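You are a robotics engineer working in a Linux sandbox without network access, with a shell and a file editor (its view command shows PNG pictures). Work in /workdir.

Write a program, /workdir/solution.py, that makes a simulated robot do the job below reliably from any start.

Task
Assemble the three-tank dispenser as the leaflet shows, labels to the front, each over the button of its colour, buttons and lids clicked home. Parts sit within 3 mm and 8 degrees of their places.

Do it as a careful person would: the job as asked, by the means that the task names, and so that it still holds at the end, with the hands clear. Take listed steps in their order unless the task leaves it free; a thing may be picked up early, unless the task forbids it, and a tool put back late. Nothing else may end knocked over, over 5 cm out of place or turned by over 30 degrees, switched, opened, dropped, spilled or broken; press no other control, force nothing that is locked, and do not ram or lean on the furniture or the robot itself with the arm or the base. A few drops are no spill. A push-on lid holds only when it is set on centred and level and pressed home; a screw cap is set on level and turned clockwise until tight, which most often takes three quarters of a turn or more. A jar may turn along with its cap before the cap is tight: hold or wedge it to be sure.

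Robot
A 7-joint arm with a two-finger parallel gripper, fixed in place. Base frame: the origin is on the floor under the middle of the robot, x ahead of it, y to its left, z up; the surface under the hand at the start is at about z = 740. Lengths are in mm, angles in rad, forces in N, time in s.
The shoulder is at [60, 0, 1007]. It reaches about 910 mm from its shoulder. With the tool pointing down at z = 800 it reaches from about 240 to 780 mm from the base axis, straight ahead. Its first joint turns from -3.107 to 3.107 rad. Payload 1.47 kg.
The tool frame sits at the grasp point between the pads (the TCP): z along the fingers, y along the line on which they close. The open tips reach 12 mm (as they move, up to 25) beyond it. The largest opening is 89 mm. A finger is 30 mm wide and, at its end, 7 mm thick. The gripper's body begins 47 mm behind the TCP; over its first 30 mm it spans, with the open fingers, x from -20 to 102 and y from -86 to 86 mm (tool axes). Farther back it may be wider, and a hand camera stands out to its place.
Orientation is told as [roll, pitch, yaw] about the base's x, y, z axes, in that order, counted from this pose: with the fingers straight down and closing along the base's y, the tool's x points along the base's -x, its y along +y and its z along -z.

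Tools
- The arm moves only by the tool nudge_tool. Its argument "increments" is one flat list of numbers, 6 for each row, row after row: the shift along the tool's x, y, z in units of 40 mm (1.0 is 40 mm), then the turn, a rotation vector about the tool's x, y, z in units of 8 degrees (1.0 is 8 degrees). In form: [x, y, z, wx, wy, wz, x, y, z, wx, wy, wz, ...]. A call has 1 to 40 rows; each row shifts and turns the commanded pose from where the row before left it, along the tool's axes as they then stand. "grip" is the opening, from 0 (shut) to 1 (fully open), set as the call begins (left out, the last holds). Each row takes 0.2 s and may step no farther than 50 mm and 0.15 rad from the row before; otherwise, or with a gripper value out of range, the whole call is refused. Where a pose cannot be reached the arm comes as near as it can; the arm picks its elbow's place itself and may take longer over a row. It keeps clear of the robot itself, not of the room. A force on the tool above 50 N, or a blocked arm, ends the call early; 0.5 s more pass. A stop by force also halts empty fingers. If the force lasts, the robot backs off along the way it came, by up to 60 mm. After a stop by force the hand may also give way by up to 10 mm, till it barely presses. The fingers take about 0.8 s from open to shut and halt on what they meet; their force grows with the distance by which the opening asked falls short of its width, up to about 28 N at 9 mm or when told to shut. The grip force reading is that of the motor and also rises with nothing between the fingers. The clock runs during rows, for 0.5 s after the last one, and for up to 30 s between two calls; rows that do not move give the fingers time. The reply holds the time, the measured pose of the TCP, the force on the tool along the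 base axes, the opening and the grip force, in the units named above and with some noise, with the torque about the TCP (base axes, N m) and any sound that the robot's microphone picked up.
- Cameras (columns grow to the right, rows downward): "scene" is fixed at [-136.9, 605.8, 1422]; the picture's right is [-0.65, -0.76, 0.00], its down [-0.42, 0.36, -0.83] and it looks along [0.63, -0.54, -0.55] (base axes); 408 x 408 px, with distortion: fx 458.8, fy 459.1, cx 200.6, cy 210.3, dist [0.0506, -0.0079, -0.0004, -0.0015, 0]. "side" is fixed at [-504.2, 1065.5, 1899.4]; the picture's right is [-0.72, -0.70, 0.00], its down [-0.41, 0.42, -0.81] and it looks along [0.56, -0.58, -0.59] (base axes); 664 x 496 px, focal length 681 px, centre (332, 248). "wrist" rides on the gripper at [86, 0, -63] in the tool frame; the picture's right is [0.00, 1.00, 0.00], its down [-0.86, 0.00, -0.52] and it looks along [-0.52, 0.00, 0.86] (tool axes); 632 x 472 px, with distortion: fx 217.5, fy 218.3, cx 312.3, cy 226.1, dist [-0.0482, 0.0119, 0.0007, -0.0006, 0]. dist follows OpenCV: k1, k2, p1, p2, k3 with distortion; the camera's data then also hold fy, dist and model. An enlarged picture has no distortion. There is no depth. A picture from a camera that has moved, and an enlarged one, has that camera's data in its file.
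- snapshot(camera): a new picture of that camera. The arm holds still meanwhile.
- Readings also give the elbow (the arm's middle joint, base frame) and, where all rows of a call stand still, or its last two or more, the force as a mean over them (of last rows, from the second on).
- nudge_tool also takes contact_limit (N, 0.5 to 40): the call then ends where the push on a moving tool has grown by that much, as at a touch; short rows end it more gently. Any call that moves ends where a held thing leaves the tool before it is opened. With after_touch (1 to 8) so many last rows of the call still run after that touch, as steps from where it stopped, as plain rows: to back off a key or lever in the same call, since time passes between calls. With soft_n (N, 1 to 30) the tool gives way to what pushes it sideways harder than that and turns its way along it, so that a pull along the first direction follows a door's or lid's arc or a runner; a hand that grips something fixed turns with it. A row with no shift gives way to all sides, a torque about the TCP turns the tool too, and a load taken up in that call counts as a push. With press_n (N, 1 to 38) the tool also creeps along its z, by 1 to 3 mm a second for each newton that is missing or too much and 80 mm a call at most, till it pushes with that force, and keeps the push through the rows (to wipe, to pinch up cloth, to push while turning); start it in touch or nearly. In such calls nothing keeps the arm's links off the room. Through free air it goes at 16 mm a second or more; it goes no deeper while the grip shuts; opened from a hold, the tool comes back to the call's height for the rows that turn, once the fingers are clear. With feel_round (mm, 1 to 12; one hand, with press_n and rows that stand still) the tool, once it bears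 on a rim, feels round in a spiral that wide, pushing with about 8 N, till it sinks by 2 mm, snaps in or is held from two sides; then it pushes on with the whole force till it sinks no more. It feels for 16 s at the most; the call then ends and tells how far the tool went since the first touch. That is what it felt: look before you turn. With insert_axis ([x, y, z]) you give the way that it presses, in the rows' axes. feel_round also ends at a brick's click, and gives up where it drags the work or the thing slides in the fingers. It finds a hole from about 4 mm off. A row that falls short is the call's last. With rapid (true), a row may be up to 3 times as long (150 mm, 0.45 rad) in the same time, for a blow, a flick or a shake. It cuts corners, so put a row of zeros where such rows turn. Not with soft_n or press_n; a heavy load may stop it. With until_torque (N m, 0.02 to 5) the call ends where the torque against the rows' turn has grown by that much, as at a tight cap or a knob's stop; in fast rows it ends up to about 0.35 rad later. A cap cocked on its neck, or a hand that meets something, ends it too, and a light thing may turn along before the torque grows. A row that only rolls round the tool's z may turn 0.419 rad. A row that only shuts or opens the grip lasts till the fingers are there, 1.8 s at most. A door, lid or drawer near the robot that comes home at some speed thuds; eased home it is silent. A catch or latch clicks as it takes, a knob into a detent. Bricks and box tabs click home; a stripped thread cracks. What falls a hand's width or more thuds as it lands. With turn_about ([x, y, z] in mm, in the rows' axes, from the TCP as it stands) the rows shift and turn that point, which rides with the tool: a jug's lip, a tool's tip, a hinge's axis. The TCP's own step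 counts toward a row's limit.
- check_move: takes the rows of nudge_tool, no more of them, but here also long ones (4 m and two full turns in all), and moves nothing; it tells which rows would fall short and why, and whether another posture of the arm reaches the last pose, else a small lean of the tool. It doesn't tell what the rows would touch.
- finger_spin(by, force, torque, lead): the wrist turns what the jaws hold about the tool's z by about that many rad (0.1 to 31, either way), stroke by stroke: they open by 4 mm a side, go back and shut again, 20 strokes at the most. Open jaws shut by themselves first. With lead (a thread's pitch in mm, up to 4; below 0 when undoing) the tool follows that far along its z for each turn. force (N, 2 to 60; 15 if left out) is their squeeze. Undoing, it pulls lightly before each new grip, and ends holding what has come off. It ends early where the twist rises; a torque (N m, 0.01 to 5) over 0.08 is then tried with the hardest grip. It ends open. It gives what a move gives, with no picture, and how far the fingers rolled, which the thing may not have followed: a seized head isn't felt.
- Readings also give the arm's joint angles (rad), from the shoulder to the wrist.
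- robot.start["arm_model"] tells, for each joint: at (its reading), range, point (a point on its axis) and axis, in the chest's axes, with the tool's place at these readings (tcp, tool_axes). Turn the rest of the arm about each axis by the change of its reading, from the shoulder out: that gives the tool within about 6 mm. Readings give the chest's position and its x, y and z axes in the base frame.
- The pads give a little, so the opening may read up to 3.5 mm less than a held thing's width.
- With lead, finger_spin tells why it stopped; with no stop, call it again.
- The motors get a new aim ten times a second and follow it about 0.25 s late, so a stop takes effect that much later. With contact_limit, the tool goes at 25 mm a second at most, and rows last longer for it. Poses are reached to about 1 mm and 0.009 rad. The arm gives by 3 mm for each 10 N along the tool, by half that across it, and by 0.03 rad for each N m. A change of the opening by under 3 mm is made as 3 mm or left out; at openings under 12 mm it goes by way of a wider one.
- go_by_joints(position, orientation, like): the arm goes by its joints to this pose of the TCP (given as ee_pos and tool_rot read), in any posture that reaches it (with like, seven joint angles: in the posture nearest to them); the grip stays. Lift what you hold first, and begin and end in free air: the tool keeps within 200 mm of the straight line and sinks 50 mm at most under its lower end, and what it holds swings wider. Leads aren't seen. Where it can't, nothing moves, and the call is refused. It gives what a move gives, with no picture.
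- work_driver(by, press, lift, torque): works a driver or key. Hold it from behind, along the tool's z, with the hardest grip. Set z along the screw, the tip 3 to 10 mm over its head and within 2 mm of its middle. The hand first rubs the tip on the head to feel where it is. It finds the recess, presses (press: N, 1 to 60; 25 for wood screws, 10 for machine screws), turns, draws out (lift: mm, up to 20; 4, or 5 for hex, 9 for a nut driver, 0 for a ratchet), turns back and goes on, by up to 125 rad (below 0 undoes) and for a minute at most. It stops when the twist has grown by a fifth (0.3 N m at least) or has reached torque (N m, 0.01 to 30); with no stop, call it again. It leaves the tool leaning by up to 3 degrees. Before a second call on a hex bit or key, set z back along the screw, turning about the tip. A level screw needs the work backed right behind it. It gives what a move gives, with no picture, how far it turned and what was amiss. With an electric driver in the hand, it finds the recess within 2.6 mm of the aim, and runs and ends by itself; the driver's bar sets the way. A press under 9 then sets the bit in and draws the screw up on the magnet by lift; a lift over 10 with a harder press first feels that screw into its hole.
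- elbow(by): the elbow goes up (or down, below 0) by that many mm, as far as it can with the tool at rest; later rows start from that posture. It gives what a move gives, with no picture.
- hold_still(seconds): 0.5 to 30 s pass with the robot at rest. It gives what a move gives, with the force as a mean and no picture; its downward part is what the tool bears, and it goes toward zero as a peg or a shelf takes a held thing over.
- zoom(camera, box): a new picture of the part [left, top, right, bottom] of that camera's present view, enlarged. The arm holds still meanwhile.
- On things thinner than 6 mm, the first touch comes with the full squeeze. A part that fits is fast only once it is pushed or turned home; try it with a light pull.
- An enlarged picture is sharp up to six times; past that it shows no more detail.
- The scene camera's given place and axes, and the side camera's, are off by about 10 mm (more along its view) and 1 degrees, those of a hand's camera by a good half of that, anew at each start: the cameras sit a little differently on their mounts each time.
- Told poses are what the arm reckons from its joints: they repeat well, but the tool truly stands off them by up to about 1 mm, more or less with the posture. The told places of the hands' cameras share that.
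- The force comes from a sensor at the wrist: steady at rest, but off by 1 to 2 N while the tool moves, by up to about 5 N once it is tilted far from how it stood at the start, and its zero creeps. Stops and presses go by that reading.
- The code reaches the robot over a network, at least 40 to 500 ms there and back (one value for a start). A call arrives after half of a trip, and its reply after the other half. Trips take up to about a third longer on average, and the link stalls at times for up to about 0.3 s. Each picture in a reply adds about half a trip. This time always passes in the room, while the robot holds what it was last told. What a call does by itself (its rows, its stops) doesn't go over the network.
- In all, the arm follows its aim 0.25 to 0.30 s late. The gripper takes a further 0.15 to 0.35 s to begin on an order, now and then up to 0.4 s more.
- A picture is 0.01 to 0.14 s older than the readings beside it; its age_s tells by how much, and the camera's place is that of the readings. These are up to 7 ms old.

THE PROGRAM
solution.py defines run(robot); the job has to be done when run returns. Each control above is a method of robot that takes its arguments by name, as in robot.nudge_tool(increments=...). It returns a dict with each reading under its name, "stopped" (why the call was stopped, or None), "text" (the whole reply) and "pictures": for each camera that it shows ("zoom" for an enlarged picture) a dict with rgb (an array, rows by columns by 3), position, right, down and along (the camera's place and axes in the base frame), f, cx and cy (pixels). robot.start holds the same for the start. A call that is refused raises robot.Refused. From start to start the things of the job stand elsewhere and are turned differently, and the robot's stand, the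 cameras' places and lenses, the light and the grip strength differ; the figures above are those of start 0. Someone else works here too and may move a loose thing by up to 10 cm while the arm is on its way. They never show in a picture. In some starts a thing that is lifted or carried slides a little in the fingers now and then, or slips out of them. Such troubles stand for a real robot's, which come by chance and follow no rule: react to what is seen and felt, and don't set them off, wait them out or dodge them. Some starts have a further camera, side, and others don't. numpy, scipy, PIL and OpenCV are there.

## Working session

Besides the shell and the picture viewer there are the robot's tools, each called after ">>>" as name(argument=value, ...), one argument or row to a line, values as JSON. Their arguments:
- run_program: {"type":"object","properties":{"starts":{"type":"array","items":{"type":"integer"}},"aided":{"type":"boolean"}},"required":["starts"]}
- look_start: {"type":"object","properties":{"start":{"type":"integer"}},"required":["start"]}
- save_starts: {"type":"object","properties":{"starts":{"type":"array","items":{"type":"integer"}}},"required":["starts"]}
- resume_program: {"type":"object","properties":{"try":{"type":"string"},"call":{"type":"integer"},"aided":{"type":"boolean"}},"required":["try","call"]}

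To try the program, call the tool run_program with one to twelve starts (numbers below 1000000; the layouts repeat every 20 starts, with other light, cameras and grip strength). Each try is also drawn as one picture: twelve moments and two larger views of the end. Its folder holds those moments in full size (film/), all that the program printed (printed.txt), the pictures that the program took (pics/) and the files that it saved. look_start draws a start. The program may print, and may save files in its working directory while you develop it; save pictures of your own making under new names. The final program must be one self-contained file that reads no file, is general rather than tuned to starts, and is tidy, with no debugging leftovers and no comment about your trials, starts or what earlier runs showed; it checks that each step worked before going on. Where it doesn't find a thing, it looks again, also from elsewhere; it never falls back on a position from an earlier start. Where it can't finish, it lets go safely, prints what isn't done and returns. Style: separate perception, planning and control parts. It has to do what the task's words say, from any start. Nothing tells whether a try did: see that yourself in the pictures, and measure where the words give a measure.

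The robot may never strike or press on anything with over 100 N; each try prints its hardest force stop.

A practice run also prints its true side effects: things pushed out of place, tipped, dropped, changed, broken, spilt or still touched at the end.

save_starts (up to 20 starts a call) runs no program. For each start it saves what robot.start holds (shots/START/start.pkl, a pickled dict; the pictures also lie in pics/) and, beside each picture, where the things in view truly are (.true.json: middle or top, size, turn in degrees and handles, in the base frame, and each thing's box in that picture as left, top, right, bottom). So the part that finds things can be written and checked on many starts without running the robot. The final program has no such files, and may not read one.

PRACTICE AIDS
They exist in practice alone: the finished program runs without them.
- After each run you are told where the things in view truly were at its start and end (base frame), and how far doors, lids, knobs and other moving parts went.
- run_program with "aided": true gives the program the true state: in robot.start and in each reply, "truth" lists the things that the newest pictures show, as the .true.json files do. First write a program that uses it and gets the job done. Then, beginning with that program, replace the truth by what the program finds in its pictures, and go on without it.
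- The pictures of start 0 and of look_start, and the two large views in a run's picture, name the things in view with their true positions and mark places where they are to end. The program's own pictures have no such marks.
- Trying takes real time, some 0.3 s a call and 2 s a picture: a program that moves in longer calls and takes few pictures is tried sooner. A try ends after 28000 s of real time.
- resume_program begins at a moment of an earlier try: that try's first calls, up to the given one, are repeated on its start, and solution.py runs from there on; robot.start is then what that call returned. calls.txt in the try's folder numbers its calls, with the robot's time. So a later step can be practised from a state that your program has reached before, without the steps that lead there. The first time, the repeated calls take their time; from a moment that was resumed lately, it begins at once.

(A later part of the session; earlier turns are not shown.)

```bash
cd /workdir && cat src/40_scene.py
```

```text
# ======================================================================================
# Perception: the table, the housing, the leaflet and the loose parts
# ======================================================================================

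@dataclass
class Table:
    """The top's axes (x to the back, the origin under the robot) and its edges in them."""
    axes: np.ndarray
    low: np.ndarray
    high: np.ndarray

    @property
    def height(self):
        return self.axes[2, 3]

    def holds(self, points, margin=0.0):
        flat = apply(inverse(self.axes), points)[..., :2]
        return ((flat > self.low + margin) & (flat < self.high - margin)).all(-1)

    def grid(self, cell, height=0.0):
        """The middles of square cells over the top, in the base frame."""
        xs, ys = (np.arange(a, b, cell) for a, b in zip(self.low, self.high))
        return apply(self.axes, np.stack(np.meshgrid(xs, ys, [height], indexing="ij"), -1)[:, :, 0])


def wood_tone(views, table):
    """The tones of the warmest colour that covers much of this area."""
    tones = []
    for view in views:
        pixels = view.project(table.grid(12.0))
        tones.append(sample(view.tones, pixels)[view.sees(pixels)])
    tones = np.concatenate(tones)
    counts, edges = np.histogram(tones[:, 1], 150, (-1, 2))
    counts = ndimage.gaussian_filter1d(counts.astype(float), 2.0)
    peaks = (counts == ndimage.maximum_filter1d(counts, 9)) & (counts > 0.006 * len(tones))
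    warmest = edges[np.flatnonzero(peaks)[-1]] + 0.01
    return np.median(tones[np.abs(tones[:, 1] - warmest) < 0.06], 0)


def cover_of(tones, wood):
    """How sure it is (0 to 1) that tones belong to something other than wood, lit or in shade."""
    light, warm, green = np.moveaxis(tones - wood, -1, 0)
    warm = warm - 0.15 * light.clip(-0.8, 0)
    odd = np.maximum.reduce([-warm / 0.16, warm / 0.3, np.abs(green) / 0.08, -light / 1.3])
    return (2 * odd - 1.5).clip(0, 1).astype(np.float32)


def cover_map(view, wood):
    return cv2.morphologyEx(cover_of(view.tones, wood), cv2.MORPH_CLOSE, np.ones((5, 5)))


def colour(tones, wood):
    """How far tones lie from grey and from wood, and their hues."""
    warm, green = tones[..., 1] - wood[1] + 0.45, tones[..., 2] - wood[2] + 0.03
    return np.hypot(green, 0.4 * (warm - warm.clip(-0.2, 0.55))), np.arctan2(green, 0.6 * warm)


def main_hue(strength, hue):
    return float(np.angle((strength ** 3 * np.exp(1j * hue)).sum()))


def tones_on(views, points, blockers):
    """What the views show at those of the points that they have in sight."""
    tones = [np.zeros((0, 3))]
    for view in views:
        pixels = view.project(points)
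        tones.append(sample(view.tones, pixels)[view.sees(pixels) & ~hidden(view, points, blockers)])
    return np.concatenate(tones)


def inner_points(shape):
    return np.concatenate([piece.points + part * (piece.points.mean(0) - piece.points)
                           for piece in shape if piece.solid for part in (0.2, 0.35, 0.5)])


def find_table(groups, height):
    """The rectangle round the largest patch of wood; each group of views is from one camera."""
    area = Table(shift(z=height), np.array([-500.0, -1100.0]), np.array([1100.0, 1100.0]))
    cells = area.grid(4.0)
    seen = np.zeros(cells.shape[:2], np.uint8)
    for views in groups:
        wood = wood_tone(views, Table(area.axes, np.array([200.0, -500.0]), np.array([750.0, 500.0])))
        for view in views:
            pixels = view.project(cells)
            seen |= view.sees(pixels) & (sample(cover_map(view, wood), pixels) < 0.3)
    patches, _ = ndimage.label(ndimage.binary_opening(seen, iterations=4))
    sizes = np.bincount(patches.ravel())[1:]
    points = cells[np.isin(patches, 1 + np.flatnonzero(sizes > 0.2 * sizes.max()))][:, :2]
    middle = points.mean(0)
    yaws = np.arctan2(middle[1], middle[0]) + deg(np.arange(-45, 45, 0.25))
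    spans = np.ptp(points[ConvexHull(points).vertices] @ [np.cos(yaws), np.sin(yaws)], axis=0)
    axes = shift(z=height) @ turn(z=yaws[np.argmin(spans)])
    flat = points @ axes[:2, :2]
    return Table(axes, flat.min(0) - 3, flat.max(0) + 3)


class Survey:
    """Pictures from above, merged into maps of what stands on the table."""

    CELL = 2.0

    def __init__(self, views, table):
        self.views, self.table = views, table
        self.wood = wood_tone(views, table)
        self.covers = [cover_map(view, self.wood) for view in views]
        self.cells = table.grid(self.CELL)
        self.layer = functools.lru_cache(maxsize=None)(self._layer)

    def _layer(self, height):
        """How sure it is that each cell is filled at this height: no view sees wood through it."""
        filled = np.ones(self.cells.shape[:2], np.float32)
        for view, cover in zip(self.views, self.covers):
            pixels = view.project(self.cells + height * UP)
            filled = np.minimum(filled, np.where(view.sees(pixels), sample(cover, pixels), 1))
        return filled

    def nearest(self, pose, count, blockers=()):
        """The views that have a place in sight from nearest by."""
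        point = pose[None, :3, 3] + 8 * UP
        views = [view for view in self.views
                 if view.sees(view.project(point))[0] and not hidden(view, point, blockers)[0]]
        return sorted(views, key=lambda view: apart(view.camera, pose))[:count]

    def mean_over(self, image, inside, yaw, size):
        """For each cell, the image's mean over a region (told by a test) that is placed there."""
        steps = np.arange(-(size // self.CELL), size // self.CELL + 1) * self.CELL
        kernel = inside(np.stack(np.meshgrid(steps, steps, [0.0], indexing="ij"), -1)[:, :, 0]
                        @ turn(z=yaw)[:3, :3]).astype(np.float32)
        return cv2.filter2D(image, -1, kernel / kernel.sum(), borderType=cv2.BORDER_CONSTANT)

    def peaks(self, scores, yaws, count, least, spacing):
        """The poses with the best scores, one score map for each yaw."""
        best, which = np.max(scores, 0), np.argmax(scores, 0)
        found = []
        while len(found) < count and best.max() > least:
            cell = np.unravel_index(best.argmax(), best.shape)
            yaw = heading(self.table.axes) + yaws[which[cell]]
            found.append((shift(*self.cells[cell]) @ turn(z=yaw), float(best[cell])))
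            best[np.linalg.norm(self.cells - self.cells[cell], axis=2) < spacing] = -1
        return found

    def find_fixture(self, shape, xs, ys):
        """Fits a large shape where its footprint is filled, with wood before and beside it."""
        def within(grow):
            return lambda p: ((p[..., 0] > xs[0] - grow) & (p[..., 0] < xs[1])
                              & (p[..., 1] > ys[0] - grow) & (p[..., 1] < ys[1] + grow))
        floor, yaws = self.layer(2.0), deg(np.arange(-24, 25, 3))
        size = np.hypot(max(np.abs(xs)), max(np.abs(ys))) + 25
        scores = [self.mean_over(floor, within(0), yaw, size) * 2
                  - self.mean_over(floor, lambda p: within(14)(p) & ~within(2)(p), yaw, size) - 1
                  for yaw in yaws]
        for pose, _ in self.peaks(scores, yaws, 5, 0.2, 30):
            views = self.nearest(pose, 4)
            pose = search_shape(views, shape, pose, (16, 16, 24), 4.0, deg([-3, -1, 1, 3]))
            fit = fit_shape(views, shape, pose, (8, 8, 8, 0, 0, 0.05), (4, 3, 3, 2, 2), noise=ROUGH_NOISE)
            if fit.match > 0.5:
                return fit.pose
        return None

    def find_housing(self):
        return self.find_fixture(HOUSING, (-84.6, 45.4), (-140, 140))

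    def find_leaflet(self):
        return self.find_fixture(LEAFLET, (0, 60), (-SHEET_WIDTH / 2, SHEET_WIDTH / 2))

    def read_leaflet(self, leaflet, blockers):
        """The hues of the three bays, left to right, from the leaflet's view from above."""
        sheet = leaflet @ SHEET
        ys, zs = np.arange(-70, -SHEET_WIDTH / 2 + 6, -0.7), np.arange(10, 85, 0.7)
        points = apply(sheet, np.stack(np.meshgrid([-1.0], ys, zs, indexing="ij"), -1).reshape(-1, 3))
        middle = sheet @ shift(0, ys.mean(), zs.mean())
        tones = np.tile(self.wood, (len(points), 1))
        for view in sorted(self.views, key=lambda view: -(inverse(middle) @ view.camera)[0, 3]
                           / apart(middle, view.camera) ** 2):
            pixels = view.project(points)
            clear = view.sees(pixels) & ~hidden(view, points, blockers)
            tones[clear] = sample(view.tones, pixels)[clear]
        strength, hue = colour(tones.reshape(len(ys), len(zs), 3), self.wood)
        patches, count = ndimage.label(ndimage.binary_opening(strength > 0.12, iterations=3))
        if count != len(BAY_Y):
            return None
        return [main_hue(strength[patches == k], hue[patches == k]) for k in range(1, count + 1)]

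    def footprint(self, placed, height, grow=0.0):
        """Marks the cells that placed shapes fill at this height."""
        mask = np.zeros(self.cells.shape[:2], bool)
        for shape, pose in placed:
            reach = max(np.linalg.norm(piece.points, axis=1).max() for piece in shape) + grow + 5
            near = np.linalg.norm(self.cells - pose[:3, 3], axis=2) < reach
            mask[near] |= depth_in(shape, apply(inverse(pose), self.cells[near] + height * UP)) < grow
        return mask

    def find_parts(self, wanted, fixed):
        """Finds up to the wanted number of each kind, the larger kinds first."""
        things = []
        for kind, height, step in SEARCH_ORDER:
            shape, known = SHAPES[kind], fixed + [thing.placed for thing in things]
            layer = self.layer(height) * ~self.footprint(known, 2.0, 2.0) * ~self.footprint(known, height, 2.0)
            yaws = np.arange(0, np.pi / 2 if kind == "tank" else SYMMETRY[kind] or step, step)
            size = max(np.linalg.norm(piece.points[:, :2], axis=1).max() for piece in shape) + 12

            def within(low, high):
                return lambda p: np.abs(depth_in(shape, p + height * UP) - (low + high) / 2) < (high - low) / 2
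            scores = [self.mean_over(layer, within(-14, -0.5), yaw, size)
                      - 0.7 * self.mean_over(layer, within(3, 9), yaw, size) for yaw in yaws]
            found = [examine(self.nearest(pose, 4, known), kind, pose, self.wood, known, 6.0, step)
                     for pose, _ in self.peaks(scores, yaws, 12 if wanted[kind] else 0, 0.35, 24)]
            taken = []
            for thing in sorted(filter(None, found), key=lambda thing: -thing.match):
                inner = apply(thing.pose, inner_points(shape))
                if len(taken) < wanted[kind] and self.table.holds(inner).all() and all(
                        depth_in(other, apply(inverse(pose), inner)).min() > 0
                        for other, pose in known + [other.placed for other in taken]):
                    taken.append(thing)
            things += taken
        return things


# Each kind, the height at which its footprint is looked for, and the step between the turns tried.
SEARCH_ORDER = (("tray", 6.0, deg(5)), ("tank", 8.0, deg(15)), ("lid", 8.0, deg(15)),
                ("valve", 36.0, 1.0), ("button", 13.0, deg(20)), ("ring", 4.0, 1.0))


def depth_in(shape, points):
    return np.min([piece.depth(points) for piece in shape if piece.solid], 0)


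@dataclass(eq=False)
class Thing:
    kind: str
    pose: np.ndarray
    hue: float = 0.0
    match: float = 0.0

    @property
    def placed(self):
        return SHAPES[self.kind], self.pose


def label_side(views, pose, wood, blockers):
    """Turns a tank's pose so that its label is where the colour shows. Gives the hue too."""
    grid = np.array([(-25.0, y, z) for y in np.linspace(-17, 17, 9) for z in (31, 34, 37, 53, 56, 59)])
    poses = [pose @ turn(z=k * np.pi / 2) for k in range(4)]
    looks = [colour(tones_on(views, apply(side, grid), blockers), wood) for side in poses]
    best = np.argmax([(strength - 0.04).clip(0, 0.1).sum() / (len(strength) + 5) for strength, _ in looks])
    return poses[best], main_hue(*looks[best])


def examine(views, kind, guess, wood, blockers, span, swing):
    """The part of this kind that the views show near a guessed pose, or None."""
    if not views:
        return None
    shape = [piece for piece in SHAPES[kind] if piece is not LABEL]
    yaws = np.arange(-0.7 * swing, 0.7 * swing + 0.01, deg(2 if kind == "tray" else 7)) if SYMMETRY[kind] else [0]
    if kind in ("tank", "button"):
        yaws = np.arange(0, np.pi / 2, deg(6)) if kind == "tank" else np.r_[yaws, yaws + np.pi]
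    pose = search_shape(views, shape, guess, (span, span, 0), 2.0, yaws, blockers)
    freedom = (4, 4, 0, 0, 0, 0.15 if SYMMETRY[kind] else 0)
    fit = fit_shape(views, shape, pose, freedom, (2, 1.5, 1, 1, 0.7), blockers)
    thing = Thing(kind, fit.pose, match=fit.match)
    tones = tones_on(views, apply(fit.pose, inner_points(shape[:1] if kind == "button" else shape)), blockers)
    if len(tones) < 10:
        return None
    strength, hue = colour(tones, wood)
    light, filled = np.median(tones[:, 0]) - wood[0], cover_of(tones, wood).mean()
    thing.notes = (round(fit.match, 2), round(float(filled), 2), round(float(light), 2), round(float(np.median(strength)), 2))
    DEBUG.append(thing)
    if (fit.match < (0.25 if kind == "tank" else 0.45) or filled < 0.7
            or (np.median(strength) > 0.13) != (kind == "button") or (light > -0.35 if kind == "ring" else light < -1.0)):
        return None
    if kind == "button":
        thing.hue = main_hue(strength, hue)
    if kind == "tank":
        thing.pose, thing.hue = label_side(views, fit.pose, wood, blockers)
    return thing

DEBUG = []

@dataclass
class Scene:
    """What is known of the room."""
    table: Table
    housing: np.ndarray = None
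    leaflet: np.ndarray = None
    wood: np.ndarray = None
    loose: list = field(default_factory=list)
    fitted: list = field(default_factory=list)

    def built(self):
        return [(HOUSING, self.housing)] + [thing.placed for thing in self.fitted]

    def fixtures(self):
        """What the hand has to keep off. Whatever lies behind or beside the table counts as wall."""
        (front, right), (back, left) = self.table.low, self.table.high
        room = [box(xs, ys, (-50, 1500)) for xs, ys in (
            ((back + 10, back + 500), (right - 500, left + 500)),
            ((-500, back + 10), (right - 500, right - 10)), ((-500, back + 10), (left + 60, left + 500)))]
        if self.leaflet is None:
            return [(room, self.table.axes), self.layer(SHEET_LENGTH + 5)]
        return [(room, self.table.axes), (LEAFLET, self.leaflet), *self.built()]

    def layer(self, height):
        """A block that covers the table up to this height."""
        return [box(*zip(self.table.low, self.table.high), (-50, height))], self.table.axes

    def everything(self, but=None):
        return [(LEAFLET, self.leaflet), *self.built(),
                *(thing.placed for thing in self.loose if thing is not but)]

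    def changed(self, view, around, radius=200.0):
        """Tells whether a view shows the table round a point otherwise than it is known."""
        known = np.zeros_like(view.valid)
        for shape, pose in self.everything():
            known |= view.silhouette(shape, pose, grow=9.0)
        cells = self.table.grid(3.0)
        pixels = view.project(cells)
        strange = ((sample(cover_map(view, self.wood) * (1 - known), pixels) > 0.7) & view.sees(pixels)
                   & (np.linalg.norm(cells - around, axis=2) < radius) & self.table.holds(cells, 15))
        if ndimage.binary_erosion(strange, iterations=2).sum() > 8:
            return True
        for thing in self.loose:
            tones = tones_on([view], apply(thing.pose, inner_points(SHAPES[thing.kind])), ())
            if (np.linalg.norm(thing.pose[:3, 3] - around) < radius and len(tones) > 20
                    and cover_of(tones, self.wood).mean() < 0.4):
                return True
        return False
```

```bash
cd /workdir && cat src/50_planning.py src/60_control.py
```

```text
# ======================================================================================
# Planning: postures, clearances, grasps and routes
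# ======================================================================================

class Kinematics:
    """The arm's model, for choosing postures and for checking what a joint move sweeps."""

    def __init__(self, start):
        model, chest = start["arm_model"], shift(*start["chest position"])
        chest[:3, :3] = np.array(start["chest axes"]).T
        self.zero, self.limits = np.array(model["at"]), np.array(model["range"]).T
        self.points = apply(chest, model["point"])
        self.axes = np.array(model["axis"]) @ chest[:3, :3].T
        self.axes /= np.linalg.norm(self.axes, axis=1, keepdims=True)
        self.tool = chest @ shift(*model["tcp"])
        self.tool[:3, :3] = Rotation.from_matrix(
            chest[:3, :3] @ np.array(model["tool_axes"]).T).as_matrix()
        self.shoulder = self.points[0]

    def forward(self, angles):
        """Tool poses, joint points and joint axes for rows of joint angles."""
        count = len(angles)
        vectors = (angles - self.zero)[..., None] * self.axes
        turns = Rotation.from_rotvec(vectors.reshape(-1, 3)).as_matrix().reshape(count, 7, 3, 3)
        chain, step = np.tile(np.eye(4), (2, count, 1, 1))
        points, axes = np.empty((2, count, 7, 3))
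        for joint, (point, axis) in enumerate(zip(self.points, self.axes)):
            points[:, joint] = chain[:, :3, :3] @ point + chain[:, :3, 3]
            axes[:, joint] = chain[:, :3, :3] @ axis
            step[:, :3, :3], step[:, :3, 3] = turns[:, joint], point - turns[:, joint] @ point
            chain = chain @ step
        return chain @ self.tool, points, axes

    def solve(self, poses, seeds, rounds=24):
        """Joint angles from these seeds for these poses, and how awkward each is (inf: no reach)."""
        poses, angles = np.array(poses), np.array(seeds, float)
        low, high = self.limits
        for firmness in np.geomspace(30, 3e4, rounds):
            tools, points, axes = self.forward(angles)
            twisted = poses[:, :3, :3] @ tools[:, :3, :3].transpose(0, 2, 1)
            error = np.c_[(poses - tools)[:, :3, 3] / 300, Rotation.from_matrix(twisted).as_rotvec()]
            slopes = np.dstack([np.cross(axes, tools[:, None, :3, 3] - points) / 300, axes])
            strain = angles.clip(low + 0.45, high - 0.45) - angles
            matrix = firmness * slopes @ slopes.transpose(0, 2, 1)
            matrix += np.eye(7) * (0.5 + ELBOW_PULL + 12 * (strain != 0))[:, None]
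            vector = firmness * slopes @ error[..., None]
            vector += (12 * strain - ELBOW_PULL * angles)[..., None]
            step = np.linalg.solve(matrix, vector)[..., 0]
            angles += step / np.maximum(np.abs(step).max(1, keepdims=True) / 0.35, 1)
        strain = np.abs(angles.clip(low + 0.45, high - 0.45) - angles)
        reached = (np.linalg.norm(error, axis=1) < 4e-3) & (strain.max(1) < 0.3) & (angles[:, 5] > -0.7)
        return angles, np.where(reached, 3 * strain.sum(1) + 0.5 * np.abs(angles[:, 4]), np.inf)

    def postures(self, poses, now):
        """For each pose an elbow-up posture, with the last joint wound the easier way."""
        poses = np.array(poses)
        bearing = np.arctan2(*(poses[:, :3, 3] - self.shoulder)[:, 1::-1].T)
        roll = wrap(bearing - np.arctan2(-poses[:, 0, 1], poses[:, 1, 1]) + np.pi)
        seeds = np.tile([0, 0, 0, 1.3, 0, 1.3, 0], (2, len(poses), 1))
        seeds[..., 6] = roll, roll - 2 * np.pi * np.sign(roll)
        swivel = 2 * (seeds[..., 6] - seeds[..., 6].clip(-2.6, 2.6)).clip(-0.5, 0.5)
        seeds[..., 0], seeds[..., 2], seeds[..., 4] = bearing - swivel, swivel, 0.6 * swivel
        angles, cost = self.solve(np.concatenate([poses, poses]), seeds.reshape(-1, 7))
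        angles, cost = angles.reshape(2, -1, 7), cost.reshape(2, -1)
        best = np.argmin(cost + 0.04 * np.abs(angles - now).max(2), 0), np.arange(len(poses))
        return angles[best], cost[best]


ELBOW_PULL = np.array([0, 0, 0.25, 0, 1.0, 0, 0])


@functools.lru_cache(maxsize=None)
def skin(piece, spacing=7.0):
    """Points spread over a solid piece's surface."""
    points = [piece.points]
    for corners in piece.points[ConvexHull(piece.points).simplices]:
        count = int(np.linalg.norm(corners - np.roll(corners, 1, 0), axis=1).max() / spacing) + 1
        parts = [(i, j, count - i - j) for i in range(count + 1) for j in range(count + 1 - i)]
        points.append(np.array(parts) @ corners / count)
    points = np.concatenate(points)
    points = points[np.unique((points / spacing * 1.5).round(), axis=0, return_index=True)[1]]
    return points + piece.radius * np.sign(points - piece.points.mean(0))


def shape_points(shape):
    return np.concatenate([skin(piece) for piece in shape if piece.solid])


def hand_points(gap, held=None):
    """Points on the hand and on what it holds (a shape and its pose), in the tool's axes."""
    points = [skin(piece, 12.0 if piece in HAND_BODY else 6.0) for piece in hand_shape(gap)]
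    return np.concatenate(points + ([apply(held[1], shape_points(held[0]))] if held else []))


class Obstacles:
    """Placed shapes, ready for distance checks."""

    def __init__(self, placed):
        self.pieces = []
        for shape, pose in placed:
            for piece in shape:
                if piece.solid:
                    corners = apply(pose, piece.points)
                    self.pieces.append((piece.planes @ inverse(pose), corners.min(0) - piece.radius,
                                        corners.max(0) + piece.radius))

    def clearance(self, points, least=30.0):
        """The least distance of the points from the shapes, up to a limit."""
        low, high = points.min(0), points.max(0)
        for planes, near, far in self.pieces:
            if least > 0 and (near - least < high).all() and (far + least > low).all():
                close = points[((points > near - least) & (points < far + least)).all(1)]
                if len(close):
                    least = min(least, (close @ planes[:, :3].T + planes[:, 3]).max(1).min())
        return least

    def along(self, poses, points, least=30.0, step=20.0):
        """The same for points that are carried along straight lines through the poses."""
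        least = self.clearance(apply(poses[-1], points), least)
        for a, b in zip(poses, poses[1:]):
            for part in np.linspace(0, 1, int(apart(a, b) / step) + 1, endpoint=False):
                least = self.clearance(apply(between(a, b, part), points), least)
        return least


def viewpoint(target, distance, yaw, tilt):
    """The hand's pose from which the camera looks at the target from this far."""
    pose = hand_pose((0, 0, 0), yaw, tilt)
    return shift(*(target - apply(pose @ CAMERA_IN_TOOL, (0, 0, distance)))) @ pose


def overhead_views(table, shoulder, x, y):
    """Poses for looking straight down on a place of the table, the nearest first."""
    place = apply(table.axes, (x, y, 0))
    out = (place - shoulder) * (1, 1, 0)
    reach = np.linalg.norm(out)
    return [viewpoint(place + out * (radius / reach - 1), 455, heading(table.axes) + np.pi, deg(31))
            for radius in np.linspace(max(reach, 410), 520, 4)]


@dataclass(frozen=True)
class Handling:
    """How a kind of part is held and put in. Places are in the part's or the housing's axes."""
    width: float     # between the pads
    tips: float      # height of the lowest finger corner over the part's base
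    middle: tuple    # x and z of the point at which the pads bear
    yaws: tuple      # the hand's possible turns about the part, in degrees
    seat: tuple      # x and z of the part's place in the housing
    entry: tuple     # x and z from the seat: the way in, from free air to the last stop
    rim: float       # how far before the seat a part that misses is stopped
    clicks: bool = False


ANY_YAW = tuple(range(-165, 181, 15))
HANDLING = {
    "tray": Handling(14, 3, (-65, 13), (0, 180), (-18.5, PLATE_TOP), ((-84, 130), (-84, 12), (-84, 1)), 76),
    "button": Handling(26, 3, (-7, 13), (0, 180), (-46, 71), ((-50, 75), (-24, 30), (-24, 0)), 12, True),
    "valve": Handling(12, 43, (0, 51), ANY_YAW, (0, 68), ((-50, 100), (0, 60), (0, 42)), 30),
    "ring": Handling(32, 1, (0, 4), ANY_YAW, (0, 110), ((-50, 70), (0, 40), (0, 30)), 18),
    "tank": Handling(50, 65, (0, 77), (0, 90, -90, 180), (0, 118), ((-100, 60), (0, 40), (0, 22)), 10),
    "lid": Handling(17.5, 12, (0, 19), ANY_YAW, (0, 201), ((-60, 60), (0, 32), (0, 20)), 7, True)}
TILTS = (0, -8, 8, -16, 16, -24, -30)
TALLEST_PART, FREE_AIR = 95.0, 130.0


def seat_of(kind, bay, housing):
    x, z = HANDLING[kind].seat
    return housing @ shift(x, BAY_Y[bay], z)


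def way_in(kind, seat):
    return [seat @ shift(x, 0, z) for x, z in HANDLING[kind].entry] + [seat]


def hand_on(kind, yaw, tilt):
    """The hand's pose in a part's axes. A tilted hand takes a low part with its lower corner."""
    how = HANDLING[kind]
    x, z = how.middle
    aside = np.clip(tilt / deg(16), -1, 1) * 6 * (kind in ("ring", "lid"))
    pose = hand_pose((x, 0, z), yaw, tilt) @ shift(aside)
    sink = (pose[2, 3] - how.tips - 15 * abs(np.sin(tilt))) / np.cos(tilt)
    return pose @ shift(z=sink - finger_reach(how.width))


@dataclass
class Grasp:
    thing: Thing
    part: np.ndarray    # the thing's pose, turned within its symmetry to face the hand
    hand: np.ndarray    # the hand's pose in these axes
    gap: float
    cost: float
    in_way: list = field(default_factory=list)


class Planner:
    def __init__(self, kinematics, scene):
        self.kinematics, self.scene = kinematics, scene

    def reach_costs(self, poses, now):
        return self.kinematics.postures(poses, now)[1]

    def struck(self, poses, points, spare, but=None):
        """The loose things that points come near on their way through these poses."""
        return [thing for thing in self.scene.loose if thing is not but
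                and Obstacles([thing.placed]).along(poses, points, spare) < spare]

    def can_insert(self, kind, hand, seat, now):
        poses = [pose @ hand for pose in way_in(kind, seat)]
        points = hand_points(HANDLING[kind].width + 9)
        return (np.isfinite(self.reach_costs(poses, now)).all()
                and Obstacles(self.scene.fixtures()).along(poses, points, 5.0) > 0.5)

    def grasp(self, thing, now, seat=None):
        """The best grasp on a thing; with a seat, one from which it can be put in there."""
        kind, how, period = thing.kind, HANDLING[thing.kind], SYMMETRY[thing.kind]
        options = []
        for yaw, tilt in itertools.product(deg(how.yaws), deg(TILTS)):
            rest = wrap(yaw, period) if period else 0.0
            if seat is None or kind == "tank" or abs(rest) < 1:
                cost = abs(tilt) * (3 + (tilt > 0)) + 0.7 * min(abs(rest), 1.5)
                options.append(Grasp(thing, thing.pose @ turn(z=yaw - rest), hand_on(kind, rest, tilt), 0, cost))
        poses = np.array([option.part @ option.hand for option in options])
        costs = np.maximum(self.reach_costs(poses, now), self.reach_costs(shift(z=FREE_AIR) @ poses, now))
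        for option, cost in zip(options, costs):
            option.cost += 0.5 * cost
        fixed = Obstacles(self.scene.fixtures())
        loose = Obstacles([other.placed for other in self.scene.loose if other is not thing])
        best = None
        for option in sorted(options, key=lambda option: option.cost):
            if option.cost >= (best.cost if best else np.inf):
                break
            pose = option.part @ option.hand
            path = [shift(z=FREE_AIR) @ pose, pose]
            for spare, extra in ((14, 0.0), (8, 0.6)):
                points = hand_points(how.width + spare)
                room = fixed.along(path, points, 16.0)
                if room < 4:
                    continue
                near = loose.along(path, points, room)
                in_way = self.struck(path, points, 4.0, thing) if near < 4 else []
                cost = option.cost + extra + (16 - max(near, 4)) ** 2 / 80 + 4 * len(in_way)
                if cost < (best.cost if best else np.inf) and (
                        seat is None or self.can_insert(kind, option.hand, seat, now)):
                    best = Grasp(thing, option.part, option.hand, how.width + spare, cost, in_way)
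                if near >= 16:
                    break
        return best

    def in_way_of_seat(self, grasp, seat):
        kind = grasp.thing.kind
        points = hand_points(HANDLING[kind].width + 9, (SHAPES[kind], inverse(grasp.hand)))
        return self.struck([pose @ grasp.hand for pose in way_in(kind, seat)], points, 7.0, grasp.thing)

    def free_spot(self, thing, hand, now, keep_free=()):
        """A pose on the table where a thing can be set down with this hand and taken up again."""
        scene, shape = self.scene, SHAPES[thing.kind]
        placed = scene.fixtures() + [other.placed for other in scene.loose if other is not thing]
        size = 60.0 if thing.kind == "tray" else 35.0
        spots = scene.table.grid(15.0).reshape(-1, 3)
        reach = np.linalg.norm((spots - self.kinematics.shoulder)[:, :2], axis=1)
        spots = spots[(reach > 340) & (reach < 660) & scene.table.holds(spots, size)]
        room = np.min([depth_in(other, apply(inverse(pose), spots + z * UP))
                       for other, pose in [*placed, *keep_free] for z in (4, 36)], 0)
        cost = np.linalg.norm(spots - thing.pose[:3, 3], axis=1) / 12 - room.clip(None, size + 45)
        obstacles, reserved = Obstacles(placed), Obstacles(keep_free)
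        own = shape_points(shape)
        hands = [apply(pose, hand_points(HANDLING[thing.kind].width + 14))
                 for pose in (hand, hand_on(thing.kind, 0, 0))]
        for index in [k for k in np.argsort(cost) if room[k] > size][:150]:
            for yaw in deg([0, 35, -35, 70, -70]):
                pose = shift(*spots[index]) @ turn(z=heading(scene.table.axes) + yaw)
                path = [shift(z=FREE_AIR) @ pose, pose]
                if (scene.table.holds(apply(pose, own), 12).all()
                        and reserved.clearance(apply(pose, own), 10.0) >= 10
                        and all(obstacles.along(path, points, 12.0) >= 12 for points in (own, *hands))
                        and np.isfinite(self.reach_costs([stop @ hand for stop in path], now)).all()):
                    return pose
        return None

    def free_air(self, pose, points, now):
        """The lowest pose straight above this one at which a joint move may begin or end."""
        least = self.scene.table.height + FREE_AIR - apply(pose, points)[:, 2].min()
        poses = [shift(z=max(least, 0) + more) @ pose for more in range(0, 161, 20)]
        obstacles = Obstacles(self.scene.fixtures())
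        rooms = [obstacles.clearance(apply(lifted, points), 25.0) - 0.3 * k if np.isfinite(cost) else -99
                 for k, (lifted, cost) in enumerate(zip(poses, self.reach_costs(poses, now)))]
        return poses[int(np.argmax(rooms))]

    def route(self, start, goal, points):
        """Postures that lead from start to goal in joint moves, clear of the room; None if none do."""
        kinematics, floor = self.kinematics, self.scene.table.height
        obstacles = Obstacles(self.scene.fixtures() + [self.scene.layer(TALLEST_PART)])

        def clearance(a, b):
            steps = np.linspace(a, b, int(np.abs(b - a).max() / 0.05) + 2)
            tools, joints, _ = kinematics.forward(steps)
            line = np.linspace(tools[0, :3, 3], tools[-1, :3, 3], 30)
            if (np.linalg.norm(tools[:, None, :3, 3] - line, axis=2).min(1).max() > 180
                    or tools[:, 2, 3].min() < line[:, 2].min() - 40):
                return -1.0
            links = np.concatenate([np.linspace(joints[:, k], joints[:, n], 8) for k, n in ((3, 4), (4, 6))])
            least = obstacles.clearance(links.reshape(-1, 3), 100.0) - 70
            for tool in tools:
                least = obstacles.clearance(apply(tool, points), least)
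            return least

        def refuges(posture):
            pose = kinematics.forward(posture[None])[0][0]
            out = pose[:3, 3] - kinematics.shoulder
            poses = []
            for height, reach in ((250, 600), (340, 520), (400, 420)):
                pull = out * (min(reach / np.hypot(*out[:2]), 1) - 1)
                poses.append(shift(*pull[:2], max(floor + height - pose[2, 3], 20)) @ pose)
            angles, cost = kinematics.solve(poses, [posture] * len(poses))
            return list(angles[np.isfinite(cost)])

        firsts, lasts = refuges(start), refuges(goal)
        nodes = [start, goal, *firsts, *lasts, *refuges((start + goal) / 2)]
        leg = functools.lru_cache(maxsize=None)(lambda i, j: clearance(nodes[i], nodes[j]))
        routes = [(0, *stops, 1) for count in range(4)
                  for stops in itertools.permutations(range(2, len(nodes)), count)]
        routes.sort(key=lambda r: sum(1.5 + np.abs(nodes[i] - nodes[j]).max() for i, j in zip(r, r[1:])))
        for margin in (25.0, 12.0):
            ends = {k: min(margin, leg(k, k) - 3) for k in (0, 1)}
            for route in routes:
                if all(leg(i, j) >= max(min(ends.get(i, margin), ends.get(j, margin)), 1)
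                       for i, j in zip(route, route[1:])):
                    return [nodes[i] for i in route[1:]]
        return None
# ======================================================================================
# Control
# ======================================================================================

class Trouble(Exception):
    """A step did not go as planned."""


class NoWay(Trouble):
    """The arm can't get to a pose."""


class Arm:
    """Moves the hand, and keeps track of the pose that it was last told to take."""

    def __init__(self, robot):
        self.robot, self.clicks = robot, 0
        self._read(robot.start)
        self.aim = self.pose.copy()

    def _read(self, reply):
        self.gap, self.angles = reply["finger_gap"], np.array(reply["joint angles"])
        self.force = np.array(reply.get("mean force", reply["force"]))
        self.pose = shift(*reply["ee_pos"])
        self.pose[:3, :3] = Rotation.from_euler("xyz", reply["tool_rot"]).as_matrix()
        self.pose = self.pose @ FINGERS_DOWN
        self.clicks += any(word in str(reply.get("heard", "")) for word in ("snap", "click"))

    def _follow(self, reply, aim):
        self._read(reply)
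        self.aim = self.pose.copy() if reply["stopped"] else aim.copy()
        return reply["stopped"]

    def _nudge(self, poses, **options):
        steps = [untwist(inverse(a) @ b) for a, b in zip([self.aim, *poses], poses)]
        rows = np.array(steps) / np.repeat([40.0, deg(8)], 3)
        return self._follow(self.robot.nudge_tool(increments=rows.ravel().tolist(), **options), poses[-1])

    def _line(self, target, step, rest=0, **options):
        angle = np.linalg.norm(untwist(inverse(self.aim) @ target)[3:])
        count = int(max(apart(self.aim, target) / step, angle / 0.1)) + 1
        poses = [between(self.aim, target, (k + 1) / count) for k in range(count)] + [target] * rest
        for first in range(0, len(poses), 40):
            stopped = self._nudge(poses[first:first + 40], **options)
            if stopped:
                return stopped
        return None

    def move(self, target, step=25.0, rest=0):
        """Goes along a straight line."""
        stopped = self._line(target, step, rest)
        if stopped:
            raise Trouble(stopped)

    def feel(self, target, limit=5.0, step=4.0):
        """Goes slowly along a straight line. Tells whether it was stopped on the way."""
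        return bool(self._line(target, step, contact_limit=limit))

    def approach(self, target):
        """Goes slowly to a pose that should be free."""
        if self.feel(target, 6.0, 8.0):
            raise Trouble("the hand met something on its way")
        if apart(self.pose, target) > 5:
            raise Trouble("the hand fell short of its aim")

    def settle(self, target, within=0.5, free=UP):
        """Corrects the aim until the hand is at the target; along one direction less exactly."""
        for _ in range(5):
            error = untwist(inverse(self.pose) @ target)
            off = self.pose[:3, :3] @ error[:3]
            if np.linalg.norm(off - 0.5 * free * (off @ free)) < within and np.linalg.norm(error[3:]) < 0.013:
                break
            self.move(self.aim @ twist(error * (1.0 if np.linalg.norm(off) > 2 else 0.6)))

    def push(self, way, step, unloaded):
        """Pushes on by a step and gives way to side forces. Gives the force against the way."""
        load = self.force - unloaded
        side = load - way * (load @ way)
        self.move(shift(*way * step + (0.2 * side).clip(-1.5, 1.5)) @ self.aim, rest=2)
        return -(self.force - unloaded) @ way

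    def relax(self, unloaded):
        """Eases off until the hand hardly bears on anything."""
        for _ in range(5):
            load = self.force - unloaded
            if np.linalg.norm(load) < 3:
                break
            self.move(between(self.aim, self.pose, 0.8) if np.linalg.norm(load) > 10
                      else shift(*0.25 * load) @ self.aim, rest=2)

    def grip(self, gap):
        self._nudge([self.aim], grip=float(np.clip(gap / FULL_GAP, 0, 1)))

    def weigh(self):
        """The force reading at rest."""
        self._nudge([self.aim] * 2)
        return self.force

    def swing(self, pose, posture):
        """Goes to a pose by the joints."""
        angles = Rotation.from_matrix((pose @ FINGERS_DOWN)[:3, :3]).as_euler("xyz")
        try:
            stopped = self._follow(self.robot.go_by_joints(
                position=pose[:3, 3].tolist(), orientation=angles.tolist(), like=posture.tolist()), pose)
        except self.robot.Refused as refusal:
            raise NoWay(str(refusal)) from refusal
        if stopped:
            raise Trouble(stopped)


class Camera:
    """Takes the wrist camera's pictures. All of its views share one mount."""

    def __init__(self, arm):
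        self.arm, self.mount = arm, np.eye(4)
        self.lens = arm.robot.start["pictures"]["wrist"]
        self.size = np.array(self.lens["rgb"].shape[1::-1])

    def whole(self):
        reply = self.arm.robot.snapshot(camera="wrist")
        return View(reply["pictures"]["wrist"], self.mount, self.arm.gap)

    def part(self, middle, times):
        half = self.size / 2 / np.clip(times, 1, 6)
        middle = np.clip(middle, half, self.size - half)
        corners = np.r_[middle - half, middle + half].round().astype(int)
        reply = self.arm.robot.zoom(camera="wrist", box=corners.tolist())
        return View(reply["pictures"]["zoom"], self.mount, self.arm.gap)

    def halves(self):
        """Two enlarged pictures of what the gripper leaves in sight."""
        return [self.part(self.size * (x, 0.37), 2) for x in (0.26, 0.74)]

    def close(self, points, margin=8.0):
        """An enlarged picture that holds these points, with a margin in mm."""
        local = apply(inverse(self.arm.pose @ CAMERA_IN_TOOL @ self.mount), points)
        depth = local[:, 2:].clip(40)
        flat = (local[:, :2] / depth).clip(-1.5, 1.5)
        flat *= 1 + self.lens["dist"][0] * (flat ** 2).sum(1, keepdims=True)
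        low, high = (flat - margin / depth).min(0), (flat + margin / depth).max(0)
        middle = (low + high) / 2 * self.lens["f"] + (self.lens["cx"], self.lens["cy"])
        return self.part(middle, (self.size / (high - low) / self.lens["f"]).min())
```

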